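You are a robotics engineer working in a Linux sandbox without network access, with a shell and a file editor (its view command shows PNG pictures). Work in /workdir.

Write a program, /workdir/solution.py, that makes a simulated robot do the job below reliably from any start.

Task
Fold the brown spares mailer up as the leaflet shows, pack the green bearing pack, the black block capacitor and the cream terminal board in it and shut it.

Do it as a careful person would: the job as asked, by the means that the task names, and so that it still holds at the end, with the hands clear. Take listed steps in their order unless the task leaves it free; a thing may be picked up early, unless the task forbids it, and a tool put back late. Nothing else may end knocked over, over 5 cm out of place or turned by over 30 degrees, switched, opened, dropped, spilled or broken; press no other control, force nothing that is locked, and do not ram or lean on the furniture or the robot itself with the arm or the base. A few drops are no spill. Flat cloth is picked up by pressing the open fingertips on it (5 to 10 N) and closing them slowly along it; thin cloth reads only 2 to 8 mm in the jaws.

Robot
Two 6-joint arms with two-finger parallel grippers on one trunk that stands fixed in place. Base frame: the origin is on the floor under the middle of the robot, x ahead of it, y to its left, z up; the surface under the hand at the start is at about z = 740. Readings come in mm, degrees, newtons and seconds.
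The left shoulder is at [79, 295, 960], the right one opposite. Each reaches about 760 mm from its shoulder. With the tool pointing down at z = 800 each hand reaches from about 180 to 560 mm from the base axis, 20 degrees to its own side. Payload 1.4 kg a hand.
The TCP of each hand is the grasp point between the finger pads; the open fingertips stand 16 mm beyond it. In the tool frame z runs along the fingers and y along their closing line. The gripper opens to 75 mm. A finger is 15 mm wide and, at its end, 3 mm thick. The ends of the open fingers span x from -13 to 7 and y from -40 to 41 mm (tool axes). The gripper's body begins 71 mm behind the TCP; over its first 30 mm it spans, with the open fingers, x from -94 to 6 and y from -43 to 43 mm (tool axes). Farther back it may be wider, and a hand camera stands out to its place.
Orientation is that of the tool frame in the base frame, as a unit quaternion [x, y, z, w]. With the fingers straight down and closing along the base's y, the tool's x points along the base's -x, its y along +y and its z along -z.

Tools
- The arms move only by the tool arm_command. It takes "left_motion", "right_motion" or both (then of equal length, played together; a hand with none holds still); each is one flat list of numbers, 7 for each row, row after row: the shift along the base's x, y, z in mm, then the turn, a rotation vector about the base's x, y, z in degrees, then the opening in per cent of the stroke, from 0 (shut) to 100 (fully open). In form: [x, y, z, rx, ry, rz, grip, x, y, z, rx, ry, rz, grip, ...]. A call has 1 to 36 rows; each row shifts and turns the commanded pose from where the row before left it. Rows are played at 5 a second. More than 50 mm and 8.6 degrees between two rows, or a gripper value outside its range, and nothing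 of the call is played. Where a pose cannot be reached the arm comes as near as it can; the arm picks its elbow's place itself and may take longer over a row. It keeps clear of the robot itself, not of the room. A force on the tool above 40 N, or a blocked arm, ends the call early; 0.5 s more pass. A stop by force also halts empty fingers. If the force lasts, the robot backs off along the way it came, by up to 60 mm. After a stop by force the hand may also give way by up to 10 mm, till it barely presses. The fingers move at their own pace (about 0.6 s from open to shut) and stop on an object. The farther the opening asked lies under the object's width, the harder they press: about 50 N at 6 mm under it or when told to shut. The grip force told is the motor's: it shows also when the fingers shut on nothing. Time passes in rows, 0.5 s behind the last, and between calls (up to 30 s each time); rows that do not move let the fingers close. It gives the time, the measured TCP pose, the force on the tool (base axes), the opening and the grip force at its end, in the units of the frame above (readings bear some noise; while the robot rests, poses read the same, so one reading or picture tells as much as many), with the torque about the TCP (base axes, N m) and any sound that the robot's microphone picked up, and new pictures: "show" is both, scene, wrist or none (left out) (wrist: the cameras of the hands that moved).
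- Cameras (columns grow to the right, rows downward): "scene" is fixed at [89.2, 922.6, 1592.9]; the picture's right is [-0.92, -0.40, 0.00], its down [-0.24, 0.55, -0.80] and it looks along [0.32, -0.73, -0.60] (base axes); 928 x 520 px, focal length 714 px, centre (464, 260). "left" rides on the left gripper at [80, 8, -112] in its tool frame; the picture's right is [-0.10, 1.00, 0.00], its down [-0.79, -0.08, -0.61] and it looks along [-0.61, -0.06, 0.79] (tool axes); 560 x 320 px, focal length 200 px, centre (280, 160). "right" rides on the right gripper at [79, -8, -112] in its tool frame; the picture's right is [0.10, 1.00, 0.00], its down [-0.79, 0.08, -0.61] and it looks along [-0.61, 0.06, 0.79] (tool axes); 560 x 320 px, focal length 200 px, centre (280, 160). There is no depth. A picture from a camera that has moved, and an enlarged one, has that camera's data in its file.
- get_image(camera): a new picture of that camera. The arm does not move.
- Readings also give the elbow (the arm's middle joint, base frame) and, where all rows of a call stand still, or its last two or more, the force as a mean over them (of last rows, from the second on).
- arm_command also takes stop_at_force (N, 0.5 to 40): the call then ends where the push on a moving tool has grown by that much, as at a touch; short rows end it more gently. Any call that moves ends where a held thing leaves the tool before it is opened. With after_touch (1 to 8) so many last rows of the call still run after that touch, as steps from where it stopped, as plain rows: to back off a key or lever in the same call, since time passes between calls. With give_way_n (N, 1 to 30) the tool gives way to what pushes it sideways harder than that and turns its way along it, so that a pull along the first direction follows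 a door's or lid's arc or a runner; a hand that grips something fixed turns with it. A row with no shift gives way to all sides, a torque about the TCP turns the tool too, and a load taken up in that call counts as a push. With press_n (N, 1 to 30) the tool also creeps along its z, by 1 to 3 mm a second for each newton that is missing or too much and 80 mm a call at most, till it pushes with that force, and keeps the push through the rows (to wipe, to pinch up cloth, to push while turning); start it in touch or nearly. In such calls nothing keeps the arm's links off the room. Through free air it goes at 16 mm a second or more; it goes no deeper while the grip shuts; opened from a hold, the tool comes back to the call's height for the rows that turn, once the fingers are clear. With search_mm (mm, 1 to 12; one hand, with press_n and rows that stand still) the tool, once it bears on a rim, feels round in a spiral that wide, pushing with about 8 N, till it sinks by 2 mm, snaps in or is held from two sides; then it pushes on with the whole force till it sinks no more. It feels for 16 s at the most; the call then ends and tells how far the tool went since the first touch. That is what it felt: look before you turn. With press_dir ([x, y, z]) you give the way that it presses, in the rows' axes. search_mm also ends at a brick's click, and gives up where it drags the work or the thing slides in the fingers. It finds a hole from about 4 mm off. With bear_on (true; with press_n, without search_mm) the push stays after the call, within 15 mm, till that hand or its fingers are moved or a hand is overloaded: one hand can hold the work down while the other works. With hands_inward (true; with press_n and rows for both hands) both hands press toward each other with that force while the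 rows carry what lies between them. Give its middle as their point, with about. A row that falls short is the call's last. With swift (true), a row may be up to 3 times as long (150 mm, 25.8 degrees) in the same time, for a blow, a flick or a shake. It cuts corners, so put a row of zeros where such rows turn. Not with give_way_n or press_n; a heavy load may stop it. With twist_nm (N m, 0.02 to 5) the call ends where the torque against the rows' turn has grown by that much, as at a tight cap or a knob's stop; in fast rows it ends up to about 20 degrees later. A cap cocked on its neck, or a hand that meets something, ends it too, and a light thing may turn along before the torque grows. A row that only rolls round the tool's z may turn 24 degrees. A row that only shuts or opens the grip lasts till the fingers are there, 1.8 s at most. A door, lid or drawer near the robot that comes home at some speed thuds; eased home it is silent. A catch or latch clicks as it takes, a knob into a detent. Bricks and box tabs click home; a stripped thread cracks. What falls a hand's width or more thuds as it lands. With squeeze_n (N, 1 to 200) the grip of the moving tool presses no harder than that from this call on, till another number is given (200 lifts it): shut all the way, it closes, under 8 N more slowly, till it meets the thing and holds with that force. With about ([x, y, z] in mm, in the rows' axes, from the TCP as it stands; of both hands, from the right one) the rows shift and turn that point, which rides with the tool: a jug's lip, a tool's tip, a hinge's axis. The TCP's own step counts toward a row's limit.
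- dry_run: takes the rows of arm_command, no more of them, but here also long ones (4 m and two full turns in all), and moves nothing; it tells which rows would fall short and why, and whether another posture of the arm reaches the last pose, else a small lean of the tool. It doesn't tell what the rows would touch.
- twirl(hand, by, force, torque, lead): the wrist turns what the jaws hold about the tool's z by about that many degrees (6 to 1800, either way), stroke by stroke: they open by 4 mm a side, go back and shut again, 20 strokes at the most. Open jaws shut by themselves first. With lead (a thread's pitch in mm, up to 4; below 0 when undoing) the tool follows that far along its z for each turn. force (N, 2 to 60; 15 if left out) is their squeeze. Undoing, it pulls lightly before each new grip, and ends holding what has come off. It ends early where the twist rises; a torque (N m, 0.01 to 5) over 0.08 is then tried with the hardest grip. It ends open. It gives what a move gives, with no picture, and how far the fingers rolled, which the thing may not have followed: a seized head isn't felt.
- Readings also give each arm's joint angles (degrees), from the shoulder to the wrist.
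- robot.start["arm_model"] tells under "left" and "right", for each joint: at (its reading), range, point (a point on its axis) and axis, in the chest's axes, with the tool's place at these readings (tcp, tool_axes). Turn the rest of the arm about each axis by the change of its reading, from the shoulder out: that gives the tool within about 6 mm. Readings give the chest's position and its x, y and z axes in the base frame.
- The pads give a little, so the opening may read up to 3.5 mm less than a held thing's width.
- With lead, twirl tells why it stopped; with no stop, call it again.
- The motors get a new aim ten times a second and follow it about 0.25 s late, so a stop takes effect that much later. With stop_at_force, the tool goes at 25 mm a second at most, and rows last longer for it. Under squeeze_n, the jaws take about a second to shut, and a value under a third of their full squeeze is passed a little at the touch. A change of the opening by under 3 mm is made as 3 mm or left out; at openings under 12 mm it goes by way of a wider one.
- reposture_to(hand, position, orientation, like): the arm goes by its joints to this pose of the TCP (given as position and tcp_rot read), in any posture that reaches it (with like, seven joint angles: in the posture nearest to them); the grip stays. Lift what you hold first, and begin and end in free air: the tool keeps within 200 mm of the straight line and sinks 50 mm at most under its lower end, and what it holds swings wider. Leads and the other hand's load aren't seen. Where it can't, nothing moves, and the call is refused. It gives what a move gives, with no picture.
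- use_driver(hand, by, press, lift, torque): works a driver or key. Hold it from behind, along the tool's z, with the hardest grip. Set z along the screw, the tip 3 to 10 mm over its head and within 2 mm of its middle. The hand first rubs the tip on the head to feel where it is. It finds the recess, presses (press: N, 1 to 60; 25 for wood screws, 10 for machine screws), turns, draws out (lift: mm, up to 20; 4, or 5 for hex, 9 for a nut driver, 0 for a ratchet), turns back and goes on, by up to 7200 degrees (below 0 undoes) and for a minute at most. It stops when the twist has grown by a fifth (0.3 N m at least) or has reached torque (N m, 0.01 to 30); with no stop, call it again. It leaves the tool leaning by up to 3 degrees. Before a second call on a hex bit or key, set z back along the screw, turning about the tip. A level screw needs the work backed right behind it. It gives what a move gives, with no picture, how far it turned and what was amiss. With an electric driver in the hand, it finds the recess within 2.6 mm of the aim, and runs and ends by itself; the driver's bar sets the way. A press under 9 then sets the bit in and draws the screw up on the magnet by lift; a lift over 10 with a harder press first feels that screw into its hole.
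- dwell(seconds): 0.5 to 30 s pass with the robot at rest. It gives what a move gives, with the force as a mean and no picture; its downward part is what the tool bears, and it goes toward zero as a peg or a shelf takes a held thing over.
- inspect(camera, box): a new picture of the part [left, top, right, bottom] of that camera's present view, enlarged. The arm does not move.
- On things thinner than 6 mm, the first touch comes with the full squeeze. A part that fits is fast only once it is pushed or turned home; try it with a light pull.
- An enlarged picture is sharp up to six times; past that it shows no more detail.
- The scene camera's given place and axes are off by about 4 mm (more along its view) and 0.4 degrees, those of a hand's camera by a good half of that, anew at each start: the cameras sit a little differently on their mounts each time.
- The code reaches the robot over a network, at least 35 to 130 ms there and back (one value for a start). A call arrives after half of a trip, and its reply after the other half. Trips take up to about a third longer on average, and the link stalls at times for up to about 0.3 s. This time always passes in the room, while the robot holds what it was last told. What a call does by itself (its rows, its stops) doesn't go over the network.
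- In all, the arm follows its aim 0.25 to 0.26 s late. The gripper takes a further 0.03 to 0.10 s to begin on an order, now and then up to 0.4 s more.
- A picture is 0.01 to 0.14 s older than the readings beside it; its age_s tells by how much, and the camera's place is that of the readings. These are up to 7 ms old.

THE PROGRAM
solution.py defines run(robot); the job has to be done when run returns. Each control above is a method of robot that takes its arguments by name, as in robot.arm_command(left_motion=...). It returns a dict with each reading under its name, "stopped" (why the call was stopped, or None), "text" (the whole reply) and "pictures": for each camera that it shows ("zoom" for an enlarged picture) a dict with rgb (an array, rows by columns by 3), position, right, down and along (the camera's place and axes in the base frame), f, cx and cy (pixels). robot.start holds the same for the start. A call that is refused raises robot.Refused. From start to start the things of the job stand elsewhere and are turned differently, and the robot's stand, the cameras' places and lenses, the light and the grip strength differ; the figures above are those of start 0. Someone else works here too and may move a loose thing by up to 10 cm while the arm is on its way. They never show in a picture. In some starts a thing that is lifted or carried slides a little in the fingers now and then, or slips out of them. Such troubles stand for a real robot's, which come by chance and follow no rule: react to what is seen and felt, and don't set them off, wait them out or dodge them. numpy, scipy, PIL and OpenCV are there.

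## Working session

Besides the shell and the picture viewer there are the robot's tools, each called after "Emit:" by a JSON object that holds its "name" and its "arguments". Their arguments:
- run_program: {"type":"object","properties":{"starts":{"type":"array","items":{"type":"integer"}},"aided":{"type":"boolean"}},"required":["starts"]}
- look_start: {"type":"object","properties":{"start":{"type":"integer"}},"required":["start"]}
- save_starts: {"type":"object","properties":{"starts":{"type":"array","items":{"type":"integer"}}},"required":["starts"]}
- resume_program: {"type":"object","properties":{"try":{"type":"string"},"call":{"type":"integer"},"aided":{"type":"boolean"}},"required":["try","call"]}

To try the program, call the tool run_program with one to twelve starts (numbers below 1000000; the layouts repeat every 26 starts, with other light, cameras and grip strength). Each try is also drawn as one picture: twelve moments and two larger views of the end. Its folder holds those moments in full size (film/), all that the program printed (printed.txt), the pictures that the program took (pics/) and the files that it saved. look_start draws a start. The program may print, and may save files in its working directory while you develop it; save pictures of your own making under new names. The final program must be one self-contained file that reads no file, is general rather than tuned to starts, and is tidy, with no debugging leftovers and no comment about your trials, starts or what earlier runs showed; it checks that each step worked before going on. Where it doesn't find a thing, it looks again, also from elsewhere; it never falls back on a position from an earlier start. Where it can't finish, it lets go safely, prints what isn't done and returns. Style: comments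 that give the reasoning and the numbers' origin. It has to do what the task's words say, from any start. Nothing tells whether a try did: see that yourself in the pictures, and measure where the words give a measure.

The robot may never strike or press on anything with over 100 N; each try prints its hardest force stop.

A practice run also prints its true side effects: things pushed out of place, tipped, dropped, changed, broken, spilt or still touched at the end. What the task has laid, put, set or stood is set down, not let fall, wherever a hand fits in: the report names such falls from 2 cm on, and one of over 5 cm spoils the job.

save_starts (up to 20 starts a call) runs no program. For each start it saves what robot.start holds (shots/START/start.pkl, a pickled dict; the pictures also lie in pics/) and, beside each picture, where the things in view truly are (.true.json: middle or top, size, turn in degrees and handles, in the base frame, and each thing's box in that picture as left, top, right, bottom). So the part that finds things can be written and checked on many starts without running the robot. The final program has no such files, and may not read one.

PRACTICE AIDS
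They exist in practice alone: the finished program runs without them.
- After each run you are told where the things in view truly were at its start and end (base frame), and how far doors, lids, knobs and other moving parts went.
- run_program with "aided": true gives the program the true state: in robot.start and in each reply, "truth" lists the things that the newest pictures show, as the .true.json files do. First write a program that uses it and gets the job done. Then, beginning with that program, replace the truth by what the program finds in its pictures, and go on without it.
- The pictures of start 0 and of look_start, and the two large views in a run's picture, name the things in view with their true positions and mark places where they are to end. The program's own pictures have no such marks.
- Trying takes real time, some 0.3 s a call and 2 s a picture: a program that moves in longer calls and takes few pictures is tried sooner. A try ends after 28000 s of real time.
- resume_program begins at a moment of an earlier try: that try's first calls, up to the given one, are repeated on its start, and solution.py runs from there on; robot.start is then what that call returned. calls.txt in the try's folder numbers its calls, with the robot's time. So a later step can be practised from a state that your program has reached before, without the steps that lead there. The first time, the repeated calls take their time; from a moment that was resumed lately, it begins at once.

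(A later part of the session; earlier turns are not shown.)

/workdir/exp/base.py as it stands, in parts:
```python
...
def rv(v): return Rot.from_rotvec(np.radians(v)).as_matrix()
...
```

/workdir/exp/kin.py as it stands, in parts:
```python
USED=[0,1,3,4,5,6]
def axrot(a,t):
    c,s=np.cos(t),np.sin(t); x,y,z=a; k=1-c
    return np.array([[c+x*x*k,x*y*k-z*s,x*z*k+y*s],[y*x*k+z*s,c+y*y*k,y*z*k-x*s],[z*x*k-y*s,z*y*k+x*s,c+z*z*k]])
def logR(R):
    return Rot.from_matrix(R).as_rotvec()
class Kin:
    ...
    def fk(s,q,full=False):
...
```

```bash
cd /workdir; cat > tmp/a1.py <<'E'
exec(open('exp/base.py').read()+open('exp/kin.py').read())
np.set_printoptions(precision=2,suppress=True,linewidth=200)
D=pickle.load(open('runs/007_start18/D.pkl','rb')); st=pickle.load(open('shots/18/start.pkl','rb'))
print(open('runs/007_start18/printed.txt').read()[:500])
for h in ('left','right'):
    K=Kin(st,h); E=[];T=[];FK=[]
    for i,d in enumerate(D):
        r=d['r']; q=np.array(r[h+'_joint angles'])[USED]
        p,R,J,_,_=K.fk(q,True); FK.append(p-r[h+'_position'])
        J=J.copy();J[:3]/=1000
        tau=J.T@np.r_[r[h+'_wrist_force'],r[h+'_torque']]
        e=d['qc'][h]-q
        if d['tag'] in('f',h): E.append(e);T.append(tau)
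        if h=='right' and (41<=i<70 or d['tag']==h): print(i,d['tag'],d['qc'][h].round(1),e,tau)
    E=np.array(E);T=np.array(T)
    print(h,'fk err',np.mean(FK,0),np.std(FK,0))
    for j in range(6):
        a=np.polyfit(np.radians(E[:,j]),T[:,j],1); print(j,a,np.std(T[:,j]-np.polyval(a,np.radians(E[:,j]))).round(3), 'range',E[:41,j].min().round(2),E[:41,j].max().round(2),E[41:82,j].min().round(2),E[41:82,j].max().round(2))
E
python3 tmp/a1.py
```

```text
left fk err [-0.    0.1   0.06] [0.22 0.21 0.23]
0 [-28.  -0.] 0.378 range -0.33 0.47 -0.39 0.51
1 [8.26 0.27] 0.849 range -1.48 1.12 -2.18 1.62
2 [-108.86   -0.09] 1.017 range -1.17 0.93 -1.44 1.26
3 [51.59  0.19] 1.203 range -1.36 1.04 -1.18 1.22
4 [-4.13  0.02] 0.2 range -0.9 0.9 -1.0 1.0
5 [-7.66 -0.02] 0.108 range -1.03 1.27 -1.1 1.0
41 f [ 4.8 52.2 63.3 64.5 90.   4.8] [-0.27  0.85 -0.24  0.4  -0.5  -0.48] [ 0.63  1.42  3.08  2.46 -0.21  0.09]
42 f [ 5.3 52.7 63.8 65.5 91.   5.8] [0.03 1.25 0.76 0.4  0.3  0.32] [-0.18 -0.54 -0.11  0.2   0.01 -0.07]
43 f [ 5.8 53.2 64.3 66.5 92.   6.8] [0.23 1.15 0.76 0.5  0.6  0.72] [-0.29 -0.8  -0.34  0.14  0.08 -0.12]
44 f [ 6.3 53.7 64.8 67.5 93.   7.8] [0.23 1.05 0.96 0.4  0.8  0.72] [-0.23 -1.27 -0.68  0.07  0.05 -0.06]
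45 f [ 6.8 54.2 65.3 68.5 94.   8.8] [0.23 1.45 0.56 0.8  0.7  0.72] [-0.39 -1.36 -0.55  0.28  0.11 -0.11]
46 f [ 7.3 54.7 65.8 69.5 95.   9.8] [0.33 1.15 0.96 0.5  0.8  0.82] [-0.33 -0.8  -0.3   0.16  0.11 -0.1 ]
47 f [ 6.8 54.2 65.3 68.5 94.   8.8] [ 0.13  0.55  0.36 -0.6  -0.3  -0.18] [-0.2  -0.32 -0.05  0.21  0.11  0.03]
48 f [ 6.3 53.7 64.8 67.5 93.   7.8] [-0.27  0.15 -0.14 -1.1  -0.6  -0.68] [0.02 1.31 2.2  1.57 0.02 0.05]
49 f [ 5.8 53.2 64.3 66.5 92.   6.8] [-0.27 -0.35  0.06 -1.2  -0.7  -0.68] [ 0.12  1.12  2.03  1.51 -0.    0.06]
50 f [ 5.3 52.7 63.8 65.5 91.   5.8] [-0.47 -0.75 -0.34 -0.9  -0.7  -0.58] [ 0.57  1.21  1.02  0.37 -0.16  0.07]
51 f [ 4.8 52.2 63.3 64.5 90.   4.8] [-0.27 -1.25 -0.04 -1.2  -0.8  -0.68] [0.03 1.51 1.35 0.54 0.03 0.07]
52 f [ 4.3 51.7 62.8 63.5 89.   3.8] [-0.37 -1.65 -0.14 -0.9  -0.8  -0.48] [ 0.46  1.57  1.15  0.27 -0.14  0.13]
53 f [ 3.8 51.2 62.3 62.5 88.   2.8] [-0.37 -2.15  0.06 -1.   -0.7  -0.68] [ 0.17  0.64 -0.71 -1.18  0.    0.08]
54 f [ 3.3 50.7 61.8 61.5 87.   1.8] [-0.27 -2.05 -0.44 -1.   -0.7  -0.48] [ 0.55  1.32  0.54 -0.22 -0.15  0.11]
55 f [ 2.8 50.2 61.3 60.5 86.   0.8] [-0.37 -2.15 -0.24 -1.   -0.8  -0.78] [ 0.5   1.28  0.24 -0.51 -0.13  0.11]
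56 f [ 2.3 49.7 60.8 59.5 85.  -0.2] [-0.27 -1.75 -0.44 -0.8  -0.7  -0.48] [-0.42  0.46 -0.57 -0.89  0.17  0.03]
57 f [ 2.8 50.2 61.3 60.5 86.   0.8] [ 0.13 -1.25  0.16  0.2   0.4   0.52] [ 0.02  0.26 -0.59 -0.84 -0.04  0.  ]
58 f [ 3.3 50.7 61.8 61.5 87.   1.8] [ 0.43 -0.75  0.56  0.5   0.8   0.72] [-0.69 -0.19 -0.77 -0.78  0.2  -0.17]
59 f [ 3.8 51.2 62.3 62.5 88.   2.8] [ 0.33 -0.35  0.96  0.5   0.6   0.52] [-0.11 -0.32 -0.76 -0.69 -0.04 -0.09]
60 f [ 4.3 51.7 62.8 63.5 89.   3.8] [0.33 0.15 0.96 0.4  0.8  0.82] [-0.14 -0.64 -0.43 -0.12  0.03 -0.11]
61 f [ 4.8 52.2 63.3 64.5 90.   4.8] [0.23 0.55 0.66 0.7  0.7  1.02] [-0.22 -1.23 -1.19 -0.56  0.07 -0.08]
62 f [ 5.3 52.7 62.8 65.5 89.   5.8] [ 0.33  1.05 -0.04  0.8  -0.2   0.62] [-0.19 -0.31  0.33  0.55  0.12 -0.1 ]
63 f [ 5.8 53.2 62.3 66.5 88.   6.8] [ 0.33  1.35 -0.64  0.8  -0.6   0.82] [-0.22  0.91  2.45  2.11  0.2  -0.15]
64 f [ 6.3 53.7 61.8 67.5 87.   7.8] [ 0.33  1.25 -0.94  0.8  -0.6   0.72] [-0.22  1.55  3.23  2.55  0.26 -0.2 ]
65 f [ 6.8 54.2 61.3 68.5 86.   8.8] [ 0.23  1.05 -0.14  0.4  -0.7   0.82] [ 0.11  1.25  2.75  2.24  0.11 -0.15]
66 f [ 7.3 54.7 60.8 69.5 85.   9.8] [ 0.33  1.25 -0.54  0.6  -0.7   0.72] [-0.1   0.94  2.31  1.95  0.22 -0.15]
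67 f [ 6.8 54.2 61.3 68.5 86.   8.8] [-0.07  0.75  0.16 -0.3   0.2  -0.38] [ 0.6   1.72  3.39  2.67 -0.19 -0.01]
68 f [ 6.3 53.7 61.8 67.5 87.   7.8] [-0.37  0.25  0.86 -0.8   0.7  -0.58] [ 0.04 -0.68 -0.71 -0.33 -0.12  0.08]
69 f [ 5.8 53.2 62.3 66.5 88.   6.8] [-0.17 -0.25  0.56 -0.6   0.8  -0.58] [ 0.42 -0.5  -0.98 -0.73 -0.3   0.13]
104 right [  8.2  28.9  96.1  56.2  77.4 -24. ] [ 0.17  0.71 -0.73 -0.58 -0.73 -0.47] [0.26 0.96 2.77 1.94 0.07 0.18]
105 right [ 23.9  59.2  44.3  66.6  88.4 -59.1] [-0.01  0.44  0.71  0.2   0.76 -0.72] [-0.52 -1.51 -1.44 -0.88  0.14 -0.05]
106 right [ 10.8  21.  122.5   1.1  89.3   7.3] [-0.47 -1.37  0.58 -1.93  0.54  1.28] [ 0.17  0.14 -1.44 -0.95 -0.07 -0.04]
107 right [  3.4  27.9 109.8   6.8  57.7 -50.1] [-0.36  1.04 -0.54  0.65 -1.2  -1.58] [ 1.21  0.38  2.17  1.34 -0.5   0.31]
108 right [  1.4  22.8 124.6   8.3  62.3   1.4] [-0.39 -1.3   0.72  0.33  0.62  1.31] [-0.18  0.31 -1.48 -1.16  0.27 -0.18]
109 right [ 26.9  52.8  60.6  48.4  98.2 -15.8] [ 0.11  1.2  -0.54  1.4   1.31 -0.69] [-0.59  1.22  3.22  2.77  0.11  0.14]
110 right [ 40.2  23.5 106.1  42.1 110.5 -34.9] [ 0.34 -1.25  0.87 -1.34  1.1  -0.97] [ 0.49 -0.4  -2.08 -1.47 -0.19 -0.13]
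111 right [-1.6 48.5 75.9 53.6 61.6 -5.7] [-0.03  1.1  -0.82  0.84 -1.9   1.08] [ 0.34  1.33  2.97  2.06  0.16 -0.02]
112 right [ 17.7  44.8  67.2  64.2  70.9 -52.3] [ 0.19 -1.82 -0.56  0.4   0.63 -0.73] [-0.09  1.68  1.09  0.08 -0.    0.03]
113 right [ 39.7  41.1  90.7  31.2 110.3  12.3] [ 0.33 -1.77  0.54 -0.95  1.61  1.48] [ 0.53 -0.6  -2.84 -2.14 -0.28  0.07]
114 right [ -2.2  24.1 111.2  18.9  53.4   2.9] [-0.25 -0.95  0.55 -1.23 -2.04 -0.69] [-1.04 -0.35 -2.33 -1.5   0.54 -0.01]
115 right [ 36.4  18.9 113.4  19.6  88.1  33.7] [-0.08 -1.18  0.57 -0.16  1.33  1.03] [-0.48 -0.45 -2.36 -1.62  0.24  0.04]
116 right [ 19.   19.2 113.3  27.1  76.7 -51.6] [-0.35 -0.76  0.1   0.74 -0.95 -1.51] [ 0.04  0.19 -0.62 -0.64  0.03 -0.04]
117 right [ 38.9  35.4 104.5   7.7  93.9 -57.1] [ 0.12  1.26 -1.34 -1.33  1.58 -0.49] [0.01 0.7  2.31 1.49 0.08 0.22]
118 right [ 21.8  49.1  66.7  36.7  64.4 -27.2] [-0.04  1.49 -1.02  1.56 -1.37  1.32] [ 1.09  0.87  2.7   2.18 -0.41  0.21]
119 right [15.7 40.8 93.1 14.8 87.2 -2.8] [-0.35 -1.95  0.63 -1.71  0.97  1.25] [-0.29 -0.   -2.3  -1.78  0.09 -0.12]
120 right [-5.5 50.  74.2 46.5 52.2  5.1] [-0.19  1.43 -1.12  1.59 -1.95  0.65] [ 1.13  0.48  2.38  1.87 -0.28 -0.01]
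121 right [ 4.8 48.1 69.6 50.2 57.1 -2.6] [-0.27 -0.15 -1.29  1.36  1.33 -1.06] [ 1.15  1.13  1.23  0.59 -0.23  0.05]
122 right [19.3 44.  78.5 53.4 76.7 40.4] [ 0.03 -1.51  0.29  0.37  0.6   0.57] [-0.88 -0.26 -2.31 -2.1   0.27  0.12]
123 right [  9.5  34.7 106.2   9.3  61.8 -73.3] [-0.44 -1.78  1.08 -1.08 -0.8  -1.14] [-0.26 -0.05 -1.95 -1.25  0.22 -0.13]
124 right [ 14.8   9.9 127.2   6.1  82.3 -46.6] [ 0.43 -0.97  0.87 -1.37  1.21  1.45] [-0.44 -0.53 -2.04 -1.18  0.16 -0.26]
125 right [ 16.2  18.3 114.5  21.7  90.5 -53.3] [ 0.4   0.99 -0.92  1.01  0.92 -0.62] [-0.8   0.61  2.52  1.62  0.29  0.25]
right fk err [-0.03  0.02 -0.03] [0.22 0.21 0.25]
0 [-37.39   0.  ] 0.352 range -0.44 0.46 -0.47 0.43
1 [3.   0.13] 0.841 range -1.52 1.08 -2.15 1.45
2 [-109.88    0.17] 1.16 range -1.05 1.25 -1.34 1.16
3 [46.24  0.03] 1.143 range -1.33 0.87 -1.2 1.3
4 [-2.31  0.02] 0.184 range -0.8 0.9 -0.8 0.9
5 [-6.21  0.01] 0.088 range -0.95 0.95 -0.78 1.02
```

```bash
cd /workdir; cat > exp/flat.py <<'E'
import cv2
from scipy.ndimage import map_coordinates
HALF=[(0,-103.8),(5.2,-105.2),(9.1,-109),(10.5,-114.3),(85,-114.3),(85,-112.4),(112.5,-110.4),(137.3,-96.4),(137.3,-64),(133.3,-60),(88,-60),(88,-57.9),(146.3,-57.9),(146.3,-54),(209,-50.8),(209,-40.5),(212,-38.5),(212,-21),(209,-19),
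 (209,19),(212,21),(212,38.5),(209,40.5),(209,50.8),(146.3,54),(146.3,57.9),(88,57.9),(88,60),(133.3,60),(137.3,64),(137.3,96.4),(112.5,110.4),(85,112.4),(85,114.5),(77,114.5),(77,117.3),(85,118.8),(93,122.5),(101,128.5),(109,138),(117,149.5),(125.8,163.5),(125.8,200.5),(77,217.5),(77,224),(72.3,224),(72.3,254),(70.6,262.4),(65.9,269.6),(58.7,274.3),(50.3,276),(0,276)]
OUT=np.array(HALF+[(-x,y) for x,y in HALF[-2:0:-1]],float)
def samples(poly,step=4,minlen=6):
    P=[];T=[]
    for a,b in zip(poly,np.roll(poly,-1,0)):
        L=np.linalg.norm(b-a)
        if L<minlen: continue
        n=max(1,int((L-3)/step))
        for k in range(n): P.append(a+(b-a)*((1.5+(L-3)*(k+.5)/n)/L)); T.append((b-a)/L)
    return np.array(P),np.array(T)
SP,ST=samples(OUT)
keep=~((np.abs(np.abs(SP[:,1])-59)<1.5)&(np.abs(SP[:,0])<138))
SP,ST=SP[keep],ST[keep]
def cardness(rgb):
    f=rgb.astype('f4'); return cv2.GaussianBlur(f[...,0]-0.5*f[...,1]-0.5*f[...,2]+0.25*f[...,0],(0,0),0.7)
def fit_cam(pic,Pw,Tw,p,C,radii=(24,24,16,16,10,10,6,4,3,2,2,2)):
    img=cardness(pic['rgb']); H,W=img.shape; f,cx,cy=pic['f'],pic['cx'],pic['cy']
    def proj(X):
        d=(X-p)@C; return np.c_[cx+f*d[:,0]/d[:,2],cy+f*d[:,1]/d[:,2]],d
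    for rad in radii:
        uv,d=proj(Pw); t=proj(Pw+Tw*.5)[0]-uv; t/=np.linalg.norm(t,axis=1)[:,None]; n=np.c_[-t[:,1],t[:,0]]
        ok=(d[:,2]>30)&(uv[:,0]>3)&(uv[:,0]<W-3)&(uv[:,1]>3)&(uv[:,1]<H-3)
        s=np.arange(-rad-1,rad+1.01,.5)
        S=uv[:,None]+n[:,None]*s[None,:,None]
        prof=map_coordinates(img,[S[...,1]-.5,S[...,0]-.5],order=1,mode='nearest')
        G=prof[:,:-4]-prof[:,4:]; ss=s[2:-2]
        k=np.clip(np.argmax(G*np.exp(-.5*(ss/rad/1.2)**2),1),1,len(ss)-2); i=np.arange(len(k))
        a,b,c=G[i,k-1],G[i,k],G[i,k+1]; off=ss[k]+.5*np.clip(.5*(a-c)/np.minimum(a-2*b+c,-1e-6),-1,1)
        ok&=b>12
        for it in range(4):
            u2,d=proj(Pw); r=off-((u2-uv)*n).sum(1)
            g=np.c_[n[:,0]*f/d[:,2],n[:,1]*f/d[:,2],-f*(n[:,0]*d[:,0]+n[:,1]*d[:,1])/d[:,2]**2]
            J=np.c_[-g,np.cross(g,d)]
            w=ok/(1+(r/(rad*.25))**2)**2
            x=np.linalg.solve((J.T*w)@J+np.diag([1,1,1,4e4,4e4,4e4])*rad**2*2e-3,(J.T*w)@r)
            p=p+C@x[:3]; C=C@Rot.from_rotvec(x[3:]).as_matrix()
    inl=ok&(np.abs(r)<1)
    cov=np.linalg.inv((J.T*inl)@J+1e-6*np.eye(6))*.1
    return p,C,inl.sum(),np.sqrt(np.mean(r[inl]**2)),proj(Pw)[0],inl,cov
E
cat > tmp/a2.py <<'E'
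exec(open('exp/base.py').read()+open('exp/kin.py').read()+open('exp/flat.py').read())
np.set_printoptions(precision=1,suppress=True,linewidth=200)
D=pickle.load(open('runs/007_start18/D.pkl','rb'))
B=rv([0,0,-87]);c=np.array([469,-72,743.])
Pw=np.c_[SP,0*SP[:,0]]@B.T+c;Tw=np.c_[ST,0*ST[:,0]]@B.T
ims=[];O=[]
for d in D:
    if d['pic'] is None: continue
    pic=d['pic'];h=d['tag'];C0=np.column_stack([pic['right'],pic['down'],pic['along']]);u,_,v=np.linalg.svd(C0);C0=u@v
    p,C,n,rms,uv,inl,cov=fit_cam(pic,Pw,Tw,pic['position'],C0)
    r=d['r'];tp=np.array(r[h+'_position']);R=Rot.from_quat(r[h+'_tcp_rot']).as_matrix()
    dR=C@C0.T; tt=p+dR@(tp-pic['position'])
    print(h,n,round(rms,2),'cam',p-pic['position'],'tcp',tt-tp,'rot',np.degrees(logR(dR)),'rot tool',R.T@np.degrees(logR(dR)),'sd',np.sqrt(np.diag(cov)[:3]))
    O.append(dict(h=h,q=np.array(r[h+'_joint angles'])[USED],qc=d['qc'][h],p=p,C=C,cov=cov,n=n,rms=rms,p0=pic['position'],C0=C0,tp=tp,R=R))
    im=pic['rgb'][...,::-1].copy()
    for (x,y),i in zip(uv,inl):
        if abs(x)<1e4 and abs(y)<1e4: cv2.circle(im,(int(x),int(y)),1,(0,255,0) if i else (0,0,255),-1)
    ims.append(im)
pickle.dump(O,open('tmp/O18.pkl','wb'))
cv2.imwrite('tmp/m.png',np.vstack([np.hstack(ims[i:i+3]) for i in (0,3,24,27)]))
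E
python3 tmp/a2.py
```

```text
left 169 0.25 cam [-14.5  -5.1 -13.6] tcp [-4.6 -8.  -4.8] rot [-0.2 -6.7 -2. ] rot tool [ 0.8 -4.4  5.3] sd [0.2 0.1 0.1]
left 180 0.17 cam [ -6.5 -10.1   6.8] tcp [ -4.6 -10.6   9.5] rot [ 0.2 -5.6 -1.2] rot tool [-4.2 -1.1  3.7] sd [0.3 0.2 0.3]
left 267 0.32 cam [ -3.6 -10.3  -7.1] tcp [ -1.5 -12.6   0.8] rot [-0.4 -6.8 -1.9] rot tool [-2.6 -3.6  5.5] sd [0.1 0.1 0.1]
left 169 0.22 cam [ -7.6  -7.8 -13.1] tcp [ -2.7 -10.9  -4. ] rot [-0.9 -6.2 -1.7] rot tool [-1.2 -4.5  4.5] sd [0.3 0.1 0.1]
left 226 0.26 cam [-4.8 -9.8 -3.6] tcp [ -3.4 -12.    6.6] rot [ 0.1 -5.5 -1.2] rot tool [-0.9 -4.5  3.2] sd [0.4 0.2 0.1]
left 235 0.23 cam [ -5.2 -10.1  -1.3] tcp [ -3.1 -12.3   6.1] rot [-0.4 -5.3 -1.5] rot tool [-3.1 -3.5  2.9] sd [0.1 0.2 0.1]
left 32 0.42 cam [ 33.6   9.4 -44.8] tcp [ 33.6   1.3 -28.6] rot [-10.2   5.    2.5] rot tool [ 7.4 -6.7 -6.1] sd [1.4 0.9 0.4]
left 233 0.29 cam [-5.9 -8.5 -7.5] tcp [ -3.3 -12.9   1.2] rot [-0.3 -4.2 -2. ] rot tool [-0.5 -4.3  1.7] sd [0.2 0.2 0.1]
left 156 0.2 cam [-10.  -13.1  -5.6] tcp [ -6.7 -16.7  -0.8] rot [-1.4 -3.6 -1.7] rot tool [-3.5 -2.   1.1] sd [0.4 0.5 0.4]
left 219 0.31 cam [ -7.8  -9.8 -10.8] tcp [ -4.2 -15.3  -1.7] rot [-0.8 -4.5 -2.4] rot tool [ 0.1 -4.6  2.4] sd [0.2 0.1 0.1]
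left 135 0.26 cam [-12.1  -4.7 -12.3] tcp [-4.2 -7.2 -0.5] rot [ 0.4 -6.3 -1.6] rot tool [ 1.9 -4.6  4.2] sd [0.6 0.2 0.1]
left 234 0.26 cam [-7.2 -7.6 -8.6] tcp [ -2.  -10.9   1.3] rot [ 0.4 -5.8 -2.1] rot tool [-0.3 -4.7  4. ] sd [0.2 0.2 0.1]
left 166 0.25 cam [-6.8 -7.6 -8.6] tcp [ -4.1 -12.2   0.6] rot [-0.3 -4.1 -2. ] rot tool [ 0.5 -4.3  1.4] sd [0.6 0.3 0.1]
left 164 0.27 cam [-10.5  -4.1  -6.2] tcp [-6.1 -4.5  5. ] rot [ 2.  -6.4 -1. ] rot tool [-0.  -4.4  5.1] sd [0.3 0.1 0.3]
left 173 0.3 cam [-8.6 -4.4 -8.9] tcp [-2.4 -7.3  2.6] rot [ 0.6 -5.8 -1.8] rot tool [ 1.  -4.9  3.6] sd [0.3 0.2 0.2]
left 194 0.17 cam [ -3.  -11.1   1.3] tcp [ -1.  -11.1   0.6] rot [-0.3 -6.6 -1.4] rot tool [-4.6 -0.1  4.9] sd [0.3 0.2 0.1]
left 165 0.2 cam [ -7.7 -14.3  -8.2] tcp [ -5.1 -18.2  -2.4] rot [-1.1 -4.2 -2.4] rot tool [-3.1 -3.   2.4] sd [0.5 0.5 0.3]
left 244 0.33 cam [-4.9 -7.8 -8.1] tcp [ -0.8 -10.7  -0.8] rot [-0.  -6.  -2.3] rot tool [-2.5 -4.   4.3] sd [0.1 0.1 0.1]
left 226 0.31 cam [-5.1 -6.9 -6.8] tcp [-2.2 -8.8  1.8] rot [ 0.5 -6.6 -1.6] rot tool [-2.3 -4.1  5. ] sd [0.2 0.1 0.1]
left 268 0.24 cam [-3.3 -9.7  4.3] tcp [ -1.7 -10.2   7.1] rot [ 0.3 -6.3 -1.3] rot tool [-4.2 -1.6  4.6] sd [0.1 0.1 0.1]
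left 160 0.23 cam [-6.4 -4.5 -7.8] tcp [-3.3 -8.3  3.3] rot [ 0.1 -5.2 -1.8] rot tool [ 0.7 -4.7  2.9] sd [0.5 0.2 0.1]
left 190 0.3 cam [ -9.2  -8.9 -12.9] tcp [ -6.1 -14.4  -3.6] rot [-1.1 -4.2 -2.2] rot tool [ 0.8 -4.3  2.1] sd [0.3 0.1 0.2]
right 183 0.26 cam [ 0.4 -4.   8.6] tcp [-2.4 -6.   5.8] rot [-0.7  2.1 -0.8] rot tool [-0.4  1.9  1.3] sd [0.3 0.3 0.2]
right 191 0.27 cam [ 2.  -9.4  3.6] tcp [ -0.2 -12.    0.9] rot [-1.3  2.  -0.9] rot tool [-1.7  1.7  0.9] sd [0.2 0.2 0.1]
right 193 0.33 cam [-5.7 -2.9  1.6] tcp [-7.9 -3.3 -3.7] rot [-0.2  2.4 -0.1] rot tool [0.1 2.4 0.2] sd [0.2 0.2 0.1]
right 245 0.27 cam [-3.4 -6.3 -1.6] tcp [-3.4 -7.  -5. ] rot [-0.3  2.5 -0.5] rot tool [-1.2  1.6  1.6] sd [0.1 0.1 0.1]
right 273 0.31 cam [-3.8 -3.2  3. ] tcp [-5.9 -3.7 -1.5] rot [-0.   2.3 -0.3] rot tool [0.1 1.9 1.3] sd [0.2 0.1 0.1]
right 164 0.28 cam [-1.9 -7.2  3.5] tcp [-4.  -9.9 -0.6] rot [-1.   2.  -0.8] rot tool [-0.3  2.2  0.5] sd [0.3 0.3 0.1]
right 144 0.42 cam [ 10.2 -19.9  15.9] tcp [  3.8 -18.5  14. ] rot [ 1.1  3.6 -0.9] rot tool [-3.9  0.3  0.5] sd [0.3 0.4 0.2]
right 179 0.25 cam [-1.  -4.5  5.8] tcp [-3.7 -5.3  2.7] rot [ 0.1  2.2 -0.7] rot tool [-0.2  1.7  1.6] sd [0.2 0.2 0.1]
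right 194 0.27 cam [ 1.  -9.5  2.8] tcp [ -0.4 -11.6  -0. ] rot [-1.2  2.  -0.8] rot tool [-1.1  1.7  1.6] sd [0.2 0.2 0.1]
right 189 0.34 cam [-1.3 -8.7  2.7] tcp [ -3.8 -12.3  -1.8] rot [-1.7  2.  -0.6] rot tool [ 0.7  2.5 -0.3] sd [0.3 0.1 0.1]
right 213 0.27 cam [-3.6 -3.3  1.6] tcp [-5.5 -3.8 -2.9] rot [ 0.2  2.5 -0.4] rot tool [0.1 1.8 1.7] sd [0.3 0.2 0.1]
right 240 0.35 cam [-2.1 -7.4  0.5] tcp [-4.2 -9.9 -4.4] rot [-1.6  1.9 -0.3] rot tool [1.5 2.  0.3] sd [0.3 0.1 0.1]
right 220 0.3 cam [-0.6 -8.4  1.6] tcp [ -2.1 -10.3  -2. ] rot [-1.2  2.  -0.6] rot tool [-1.2  1.9  0.9] sd [0.1 0.2 0.1]
right 135 0.2 cam [  3.6 -11.8   1.5] tcp [  1.2 -15.   -3.3] rot [-2.1  2.1 -0.4] rot tool [-2.3  2.   0. ] sd [0.7 0.4 0.2]
right 161 0.25 cam [ -1.8 -10.    0.6] tcp [ -2.5 -11.8  -5.1] rot [-1.6  2.3 -0.5] rot tool [-0.4  2.5  1.2] sd [0.4 0.2 0.1]
right 152 0.3 cam [-6.3 -5.   1.9] tcp [-8.8 -6.4 -3.6] rot [-0.7  2.6 -0.3] rot tool [-0.1  2.6  0.5] sd [0.3 0.2 0.2]
right 180 0.32 cam [-3.7 -2.4  6.9] tcp [-6.1 -3.6  2.9] rot [-0.   2.2 -0.7] rot tool [0.4 1.4 1.8] sd [0.4 0.2 0.4]
right 177 0.34 cam [-3.6 -3.   5.4] tcp [-6.  -4.5  0.9] rot [-0.4  2.6 -0.7] rot tool [0.2 1.8 2. ] sd [0.5 0.2 0.1]
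right 163 0.3 cam [ 1.5 -1.8  6.2] tcp [-3.  -5.2  3.3] rot [-1.2  2.2 -0.8] rot tool [1.7 1.5 1.4] sd [0.3 0.2 0.1]
right 236 0.32 cam [-0.2 -8.8 -1.3] tcp [-1.5 -9.7 -4. ] rot [-0.8  2.6 -0.4] rot tool [-2.   1.2  1.4] sd [0.1 0.1 0.1]
right 234 0.3 cam [-2.1 -8.7 -1. ] tcp [-3.5 -9.9 -4.9] rot [-0.6  2.3 -0.5] rot tool [-1.5  1.7  0.7] sd [0.2 0.2 0.1]
right 235 0.31 cam [-0.9 -8.5  2.1] tcp [ -2.5 -10.1  -0.9] rot [-0.4  2.1 -0.9] rot tool [-1.5  1.5  0.9] sd [0.1 0.2 0.1]
```

View /workdir/tmp/m.png

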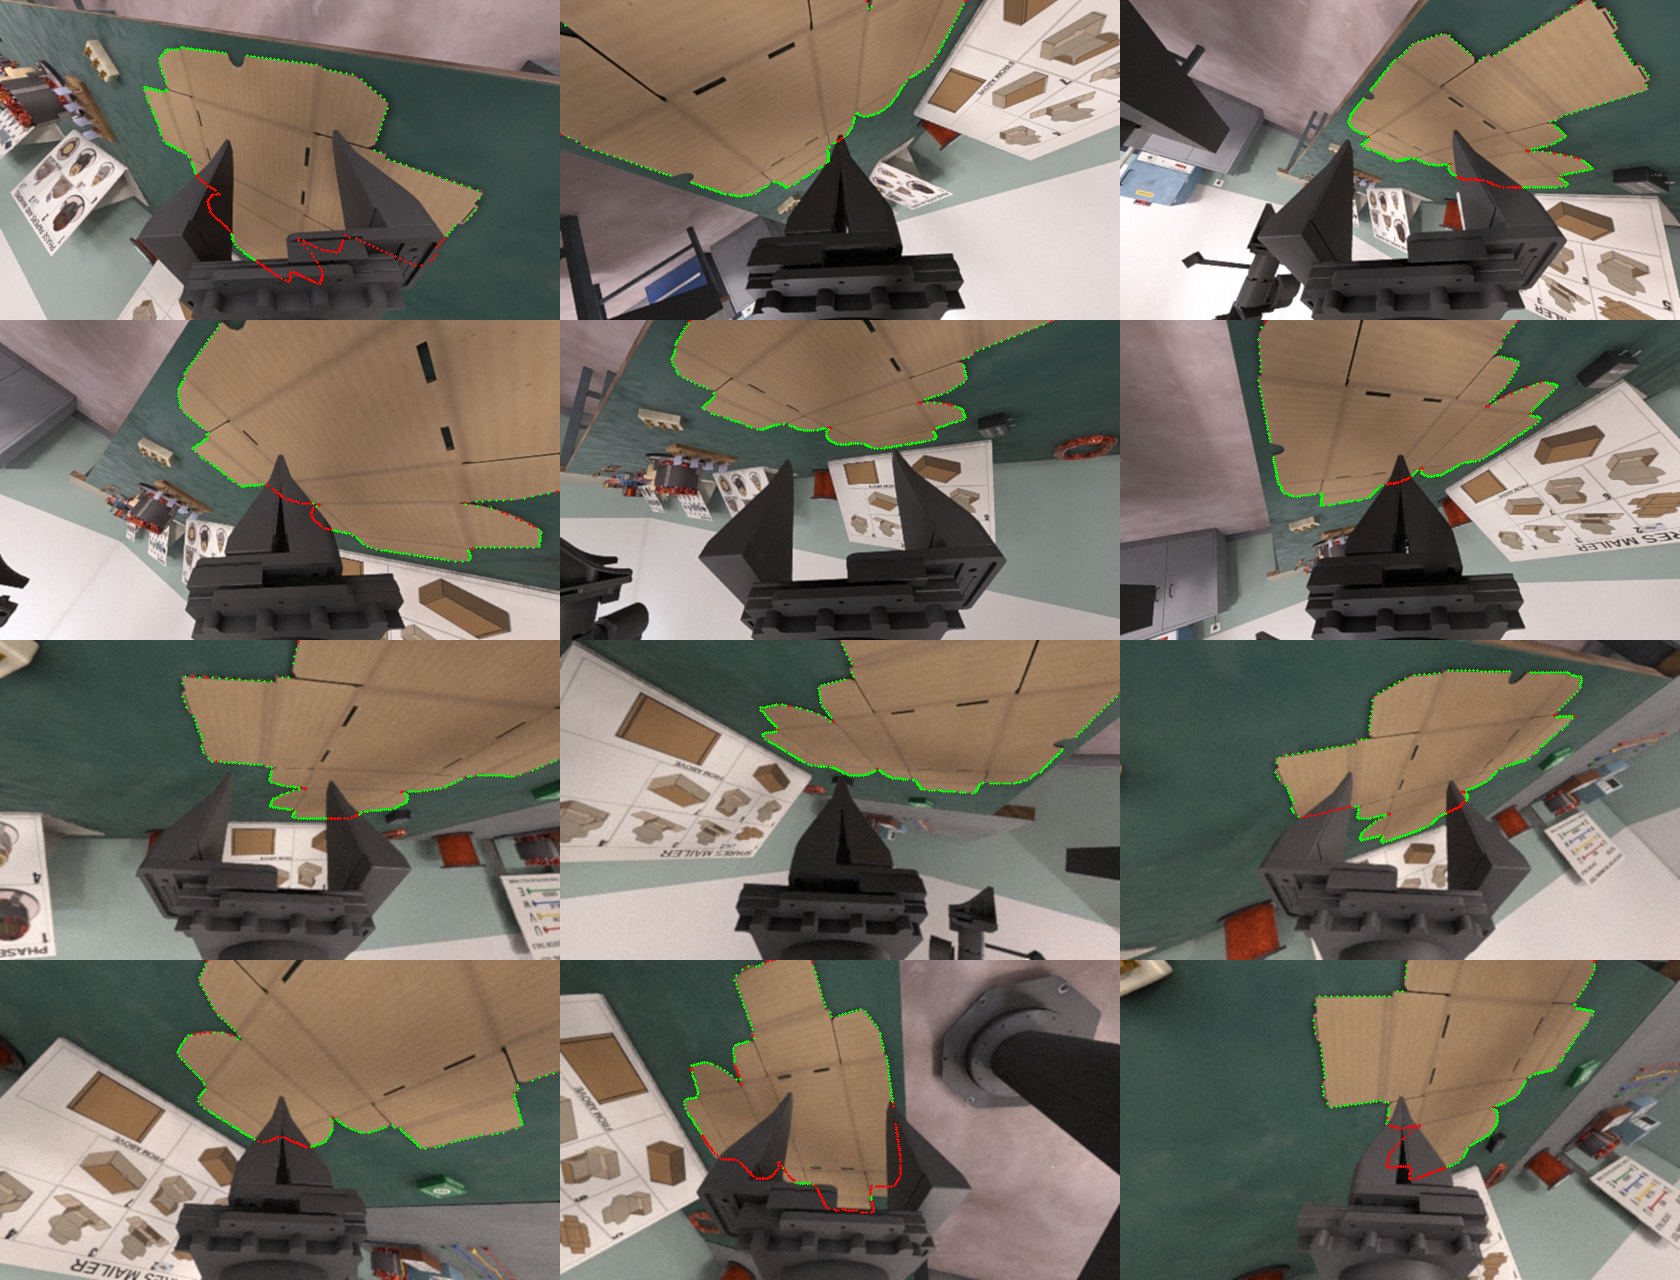

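```bash
cd /workdir; cat > tmp/a3.py <<'E'
exec(open('exp/base.py').read()+open('exp/kin.py').read())
from scipy.optimize import least_squares
np.set_printoptions(precision=2,suppress=True,linewidth=200)
O=pickle.load(open('tmp/O18.pkl','rb')); st=pickle.load(open('shots/18/start.pkl','rb'))
O=[o for o in O if o['rms']<.4]
K={h:Kin(st,h) for h in('left','right')}
def grav(k,q):
    p,R,J,P,A=k.fk(q,True)
    com=[(P[0]+P[1])/2,(P[1]+P[2])/2,(P[2]+P[3])/2,(P[3]+P[4])/2,(P[4]+P[5])/2,p+R@[-35,0,-95]]; m=[.1,1.3,1.1,.45,.4,.7]
    return np.array([sum(A[j]@np.cross(com[i]-P[j],[0,0,-9.81e-3*m[i]]) for i in range(j,6)) for j in range(6)])
for o in O:
    o['g']=grav(K[o['h']],o['q']); o['mp']=o['R'].T@(o['p0']-o['tp']); o['mC']=o['R'].T@o['C0']
    o['L']=np.linalg.cholesky(np.linalg.inv(o['cov']+np.diag([.1]*3+[1e-6]*3)))
def run(use):
    def res(x,full=False):
        out=[];T=[]
        Bz=rv([0,0,x[-1]]); 
        for o in O:
            a=x[:42] if o['h']=='left' else x[42:84]; k=K[o['h']]
            dq=a[:6]+use[0]*a[12:18]*o['g']+use[1]*a[18:24]*np.tanh(o['g']/.05)+use[2]*a[24:30]*np.tanh((o['qc']-o['q'])/.3)+use[4]*a[36:42]*(o['q']-[0,35,90,40,90,0])/57
            p,R=k.fk(o['q']+dq); p0,R0=k.fk(o['q']); p=p+o['tp']-p0
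            if use[3]:
                Q=rv(a[33:36]); p=k.pt[0]+Q@(p-k.pt[0])+a[30:33]; R=Q@R
            cp=p+R@(o['mp']+a[6:9]); C=R@rv(a[9:12])@o['mC']
            c=np.array([469,-72,743.]); pp=c+Bz@(o['p']-c)+[x[-3],x[-2],0]; CC=Bz@o['C']
            e=np.r_[CC.T@(cp-pp),logR(CC.T@C)]; out.append(o['L'].T@e)
            tt=pp+CC@C.T@(p-cp); T.append(np.r_[p-tt,np.degrees(logR(C@CC.T))])
        if full: return np.array(T)
        pr=np.tile(np.r_[[3]*6,[2]*3,[.3]*3,[1]*6,[1]*6,[.5]*6,[3]*3,[.5]*3,[1]*6],2)
        return np.r_[np.ravel(out),x/np.r_[pr,.3,.3,.3]]
    s=least_squares(res,np.zeros(87),loss='soft_l1',f_scale=2)
    T=res(s.x,True); print('use',use,'cost',round(s.cost),'rms',np.sqrt((T**2).mean(0)))
    for a in (s.x[:42],s.x[42:84]):
        print('  off',a[:6],'mount',a[6:12]); 
        for i,(n,sl) in enumerate((('sag',a[12:18]),('gback',a[18:24]),('dirback',a[24:30]),('base',a[30:36]),('scale',a[36:42]))):
            if use[i]: print('    ',n,sl)
    print('  blank',s.x[-3:])
for u in ([0,0,0,0,0],[1,0,0,0,0],[1,1,1,0,0],[1,1,1,1,1]): run(u)
print(np.array([o['g'] for o in O]).min(0),np.array([o['g'] for o in O]).max(0))
E
python3 tmp/a3.py
```

```text
use [0, 0, 0, 0, 0] cost 939 rms [1.17 1.18 1.64 0.24 0.22 0.23]
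  off [ 2.94  0.77 -1.01 -4.11  1.68 -3.21] mount [-0.33 -2.28  2.59  0.12 -0.05  0.07]
  off [-3.06 -0.19  0.57  1.64  0.39  0.62] mount [ 3.93 -0.18 -3.   -0.17  0.21  0.07]
  blank [  3.4  -19.14  -3.18]
use [1, 0, 0, 0, 0] cost 812 rms [1.13 1.21 1.43 0.22 0.17 0.21]
  off [ 2.9  -1.09 -0.27 -4.44  1.8  -2.99] mount [-0.23 -2.2   4.62  0.23 -0.06  0.1 ]
     sag [ 0.    0.11 -0.02  0.49  1.24  0.51]
  off [-2.89 -0.7   0.78  1.54  0.34  0.55] mount [ 4.07 -0.34 -2.11 -0.13  0.22  0.08]
     sag [-0.    0.04 -0.06  0.56 -0.06 -0.29]
  blank [  2.92 -17.84  -2.95]
use [1, 1, 1, 0, 0] cost 677 rms [1.04 1.03 1.32 0.21 0.14 0.16]
  off [ 2.9  -0.88 -1.07 -4.01  1.86 -3.02] mount [-0.45 -2.27  4.52  0.28 -0.03  0.09]
     sag [-0.    0.1   0.14  0.32  1.27  0.02]
     gback [ 0.   -0.1  -0.12 -0.38 -0.07 -0.1 ]
     dirback [-0.14 -0.09 -0.12 -0.15 -0.11 -0.06]
  off [-2.91 -0.36  0.01  0.93  0.4   0.56] mount [ 3.97 -0.29 -3.49 -0.16  0.21  0.09]
     sag [-0.    0.04  0.07  0.37 -0.48 -0.04]
     gback [-0.   -0.04  0.    0.54  0.1  -0.25]
     dirback [-0.18 -0.07  0.   -0.11 -0.08 -0.14]
  blank [  3.43 -18.15  -2.97]
use [1, 1, 1, 1, 1] cost 219 rms [0.54 0.55 0.49 0.11 0.08 0.12]
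  off [ 0.48  0.63 -0.26 -4.41  0.61 -2.7 ] mount [-0.33 -0.53  2.83  0.12 -0.1   0.09]
     sag [ 0.    0.06 -0.03  0.05 -0.93  0.02]
     gback [ 0.    0.07 -0.03 -0.4   0.18 -0.07]
     dirback [-0.19 -0.05 -0.05 -0.07 -0.14 -0.12]
     base [-20.3   -1.86   1.73   0.56  -1.23   0.  ]
     scale [-0.34 -0.51 -0.47 -0.64 -0.78 -0.03]
  off [-0.76  0.7   1.    2.38 -0.27  0.64] mount [ 4.36 -1.06 -5.68 -0.16  0.12  0.06]
     sag [-0.   -0.05 -0.04 -0.22 -0.21 -0.03]
     gback [ 0.    0.08  0.11 -0.32  0.02  0.15]
     dirback [-0.22 -0.07 -0.01 -0.07 -0.1  -0.14]
     base [ 8.98  4.45 -5.07 -0.28 -1.23 -0.06]
     scale [ 0.23  0.29 -0.67 -0.85 -0.63  0.13]
  blank [ 0.01 -0.02 -0.61]
[ 0.    6.93  4.41  0.06 -0.22 -0.04] [ 0.   13.95  5.95  1.09  0.32  0.03]
```

```bash
cd /workdir; cat > tmp/a4.py <<'E'
exec(open('tmp/a3.py').read().split('def run')[0])
def fk2(k,q,E):
    # E[i]: 6-vector error (shift mm, rot deg) at joint i point, in zero-pose frame
    R=np.eye(3); t=np.zeros(3)
    for i in range(6):
        y=k.ax[1]; x=np.cross(y,[0,0,1]); F=np.column_stack([x,y,[0,0,1]])
        Q=rv(F@E[i,3:])@axrot(k.ax[i],np.radians(q[i]-k.q0[i])); t=t+R@(F@E[i,:3]+k.pt[i]-Q@k.pt[i]); R=R@Q
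    return R@k.p0+t,R@k.R0
names=['off%d'%i for i in range(6)]+['mx','my','mz','mrx','mry','mrz']+[f'{n}{i}' for n in('sag','gb','db','sc','sin','cos') for i in range(6)]+[f'E{i}{c}' for i in range(6) for c in('x','y','z','rx','ry','rz')]+['blank_yaw']
for h in K:
    k=K[h]; OO=[o for o in O if o['h']==h]
    def res(a,full=False):
        out=[];T=[];Bz=rv([0,0,a[-1]])
        for o in OO:
            dq=a[:6]+a[12:18]*o['g']+a[18:24]*np.tanh(o['g']/.05)+a[24:30]*np.tanh((o['qc']-o['q'])/.3)+a[30:36]*(o['q']-[0,35,90,40,90,0])/57+a[36:42]*np.sin(np.radians(2*o['q']))+a[42:48]*np.cos(np.radians(2*o['q']))
            p,R=fk2(k,o['q']+dq,a[48:84].reshape(6,6)); p0,R0=k.fk(o['q']); p=p+o['tp']-p0
            cp=p+R@(o['mp']+a[6:9]); C=R@rv(a[9:12])@o['mC']
            c=np.array([469,-72,743.]); pp=c+Bz@(o['p']-c); CC=Bz@o['C']
            e=np.r_[CC.T@(cp-pp),logR(CC.T@C)]; out.append(o['L'].T@e)
            tt=pp+CC@C.T@(p-cp); T.append(np.r_[p-tt,np.degrees(logR(C@CC.T))])
        return np.array(T) if full else np.ravel(out)
    x0=np.zeros(85); r0=res(x0); J=np.array([(res(np.eye(85)[i]*.01)-r0)/.01 for i in range(85)]).T
    sel=list(range(12))
    # relinearise
    x0[:12]=least_squares(lambda a:res(np.r_[a,np.zeros(73)]),np.zeros(12)).x
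    r0=res(x0); J=np.array([(res(x0+np.eye(85)[i]*.01)-r0)/.01 for i in range(85)]).T
    def sol(sel):
        A=J[:,sel]; x=np.linalg.solve(A.T@A+1e-2*np.eye(len(sel)),-A.T@r0); return x,((r0+A@x)**2).sum()
    print(h,'base cost',sol(sel)[1])
    for it in range(7):
        c=sorted((sol(sel+[i])[1],i) for i in range(85) if i not in sel)
        sel.append(c[0][1]); x,cost=sol(sel); xx=x0.copy(); xx[sel]+=x
        print('  add',[(names[i],round(v)) for v,i in c[:4]],xx[sel[12:]],'rms',np.sqrt((res(xx,True)**2).mean(0)))
    print(xx[:12])
E
python3 tmp/a4.py
```

```text
left base cost 8769.906646582202
  add [('E0x', 2020), ('blank_yaw', 3714), ('E5y', 4778), ('E5rx', 4778)] [-26.27] rms [3.12 2.82 2.66 0.28 0.16 0.18]
  add [('E3x', 1269), ('E3z', 1270), ('E1x', 1323), ('E0ry', 1396)] [-22.96  -6.32] rms [3.13 2.97 2.22 0.24 0.16 0.18]
  add [('E0rx', 963), ('sag4', 1023), ('sc4', 1028), ('sin4', 1039)] [-22.41  -6.2    1.12] rms [3.46 3.02 1.95 0.2  0.17 0.19]
  add [('E1x', 850), ('E2z', 852), ('E2x', 852), ('E0ry', 857)] [-20.99  -3.33   1.2   -6.26] rms [2.64 2.66 1.41 0.2  0.17 0.19]
  add [('E0ry', 726), ('E5y', 778), ('E5rx', 778), ('db0', 794)] [-21.01  -1.93   0.98  -6.77  -0.62] rms [3.68 3.12 1.71 0.16 0.19 0.21]
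  add [('sc4', 610), ('sag4', 612), ('sin4', 613), ('gb4', 642)] [-21.03  -2.16   0.23  -6.2   -0.93  -0.71] rms [3.75 3.24 1.87 0.14 0.16 0.18]
  add [('db0', 508), ('db5', 534), ('sin3', 558), ('sag3', 567)] [-20.84  -1.85   0.21  -6.42  -1.04  -0.77  -0.15] rms [4.38 3.58 2.2  0.14 0.16 0.15]
[ -0.34   1.38  -0.73  -4.78   0.66 -29.75  -5.9  -60.17  -0.5    0.09  -0.19 -26.88]
right base cost 2246.703814016868
  add [('E0x', 1413), ('E1x', 1763), ('E4ry', 1765), ('E4z', 1863)] [7.41] rms [1.23 1.33 1.2  0.26 0.21 0.24]
  add [('E0y', 1161), ('blank_yaw', 1161), ('E0rx', 1167), ('db0', 1205)] [ 7.41 -4.37] rms [2.22 2.44 1.65 0.26 0.21 0.24]
  add [('E0rx', 844), ('db0', 1020), ('db5', 1061), ('db3', 1075)] [ 7.75 -5.02 -0.7 ] rms [1.9  2.05 1.09 0.2  0.19 0.17]
  add [('db0', 723), ('db5', 761), ('db3', 783), ('db1', 795)] [ 7.31 -4.48 -0.68 -0.17] rms [1.18 1.21 0.85 0.21 0.19 0.17]
  add [('db5', 650), ('E2x', 661), ('E2z', 661), ('db3', 666)] [ 7.47 -4.61 -0.66 -0.16 -0.11] rms [1.39 1.46 0.91 0.21 0.18 0.16]
  add [('E2x', 591), ('E2z', 591), ('db1', 600), ('db3', 603)] [  9.03  -4.69  -0.7   -0.18  -0.11 -10.35] rms [0.88 1.   0.79 0.2  0.18 0.16]
  add [('db3', 537), ('db1', 553), ('db4', 558), ('sc3', 559)] [  8.75  -4.78  -0.68  -0.18  -0.1  -10.96  -0.1 ] rms [1.08 1.27 0.81 0.2  0.15 0.16]
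[ -0.14   2.63  -1.93   1.58  -0.23   7.96   3.63 -18.11  -7.16  -0.15   0.16  -7.28]
```

```bash
cd /workdir; sed -e 's/\[3\]\*3,\[.5\]\*3,\[1\]\*6/[30]*3,[.01]*3,[1]*6/' -e 's/^for u in .*/for u in ([0,0,0,1,0],[1,0,0,1,0],[1,0,1,1,0],[1,1,1,1,0],[1,1,1,1,1]): run(u)/' tmp/a3.py > tmp/a5.py; python3 - <<'E'
s=open('/workdir/tmp/a5.py').read()
s=s.replace("    print('  blank'","""    for h,a in (('left',s.x[:42]),('right',s.x[42:84])):
        k=K[h]; print('   start err',k.fk(k.q0+a[:6]+use[0]*a[12:18]*grav(k,k.q0))[0]+a[30:33]-k.p0)
    print('  blank'""")
open('/workdir/tmp/a5.py','w').write(s)
E
python3 tmp/a5.py
```

```text
Still running in the background as job /tmp/bash_jobs.1000/86fb93a58b1a (pid 1543).
```

```bash
cat /tmp/bash_jobs.1000/86fb93a58b1a/stdout; kill -- -$(cat /tmp/bash_jobs.1000/86fb93a58b1a/pid); cd /workdir; sed -i 's/s=least_squares(res,np.zeros(87),loss=.soft_l1.,f_scale=2)/s=least_squares(res,np.zeros(87),loss="soft_l1",f_scale=2,x_scale="jac",max_nfev=15)/' tmp/a5.py; export OMP_NUM_THREADS=1 OPENBLAS_NUM_THREADS=1; timeout 300 python3 -u tmp/a5.py
```

```text
use [0, 0, 0, 1, 0] cost 712 rms [0.95 1.05 1.37 0.24 0.2  0.21]
  off [ 0.15  1.34 -0.84 -4.78  1.45 -2.22] mount [ 0.18  0.67  2.78  0.08 -0.16  1.23]
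     base [-23.71  -1.44   5.5    0.09  -0.01   0.  ]
  off [-0.84 -0.01  0.63  1.57  0.31  0.26] mount [ 4.3  -0.3  -3.98 -0.19  0.16  0.12]
     base [ 4.35  4.16  0.71 -0.02 -0.01  0.  ]
   start err [-3.94 15.21  1.24]
   start err [-0.74 -4.35 -0.49]
  blank [-1.92  0.01 -0.64]
use [1, 0, 0, 1, 0] cost 625 rms [0.94 1.09 1.37 0.21 0.17 0.2 ]
  off [ 0.13  0.21 -0.37 -4.88  1.62 -2.21] mount [-0.06  0.16  4.81  0.17 -0.04  1.12]
     sag [ 0.    0.06 -0.03  0.4   1.39  1.2 ]
     base [-22.32  -1.89   5.16   0.03  -0.02   0.  ]
  off [-0.68 -0.42  0.29  1.64  0.3   0.26] mount [ 4.29 -0.56 -3.45 -0.15  0.19  0.12]
     sag [ 0.    0.03  0.02  0.48 -0.14  0.09]
     base [ 5.92  3.06 -0.55 -0.02 -0.01 -0.  ]
   start err [-4.2  14.38  3.23]
   start err [ 0.61 -4.66  0.26]
  blank [-0.45  0.05 -0.47]
use [1, 0, 1, 1, 0] cost 496 rms [0.86 0.85 1.33 0.2  0.13 0.16]
  off [ 0.24 -0.47 -0.67 -4.54  1.65 -1.95] mount [-0.35  0.86  4.41  0.21 -0.06  1.38]
     sag [ 0.    0.1   0.03  0.15  0.99 -0.04]
     dirback [-0.14 -0.12 -0.12 -0.11 -0.11 -0.06]
     base [-21.66  -1.43   3.11   0.04  -0.02   0.  ]
  off [-0.81 -0.12  0.    1.51  0.35  0.24] mount [ 4.27 -0.22 -4.45 -0.17  0.15  0.15]
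     sag [-0.    0.02  0.06  0.31 -0.14 -2.43]
     dirback [-0.19 -0.08  0.   -0.08 -0.09 -0.14]
     base [ 4.98  3.71  0.04 -0.02 -0.01 -0.  ]
   start err [-4.86 13.46  3.14]
   start err [ 1.06 -4.11 -0.33]
  blank [-0.46 -0.03 -0.59]
use [1, 1, 1, 1, 0] cost 496 rms [0.77 0.88 1.4  0.21 0.12 0.16]
  off [ 0.22 -0.23 -0.44 -2.41  1.7  -2.01] mount [-0.37  1.27  3.72  0.32 -0.06  1.42]
     sag [-0.    0.1   0.06  0.4   0.95  0.01]
     gback [-0.   -0.22 -0.43 -2.33 -0.07  0.  ]
     dirback [-0.14 -0.08 -0.07 -0.07 -0.14 -0.07]
     base [-21.14  -2.06   2.48   0.02  -0.02   0.  ]
  off [-0.88 -0.07  0.02  0.79  0.33  0.23] mount [ 4.23 -0.17 -4.54 -0.17  0.17  0.16]
     sag [ 0.    0.02  0.05  0.3  -0.61 -0.04]
     gback [-0.   -0.07  0.02  0.76  0.13 -0.2 ]
     dirback [-0.2  -0.08 -0.01 -0.11 -0.07 -0.14]
     base [ 5.26  4.1  -0.15 -0.02 -0.01 -0.  ]
   start err [-13.47   8.06   0.84]
   start err [ 4.28 -2.42 -1.22]
  blank [ 0.08 -0.14 -0.66]
```

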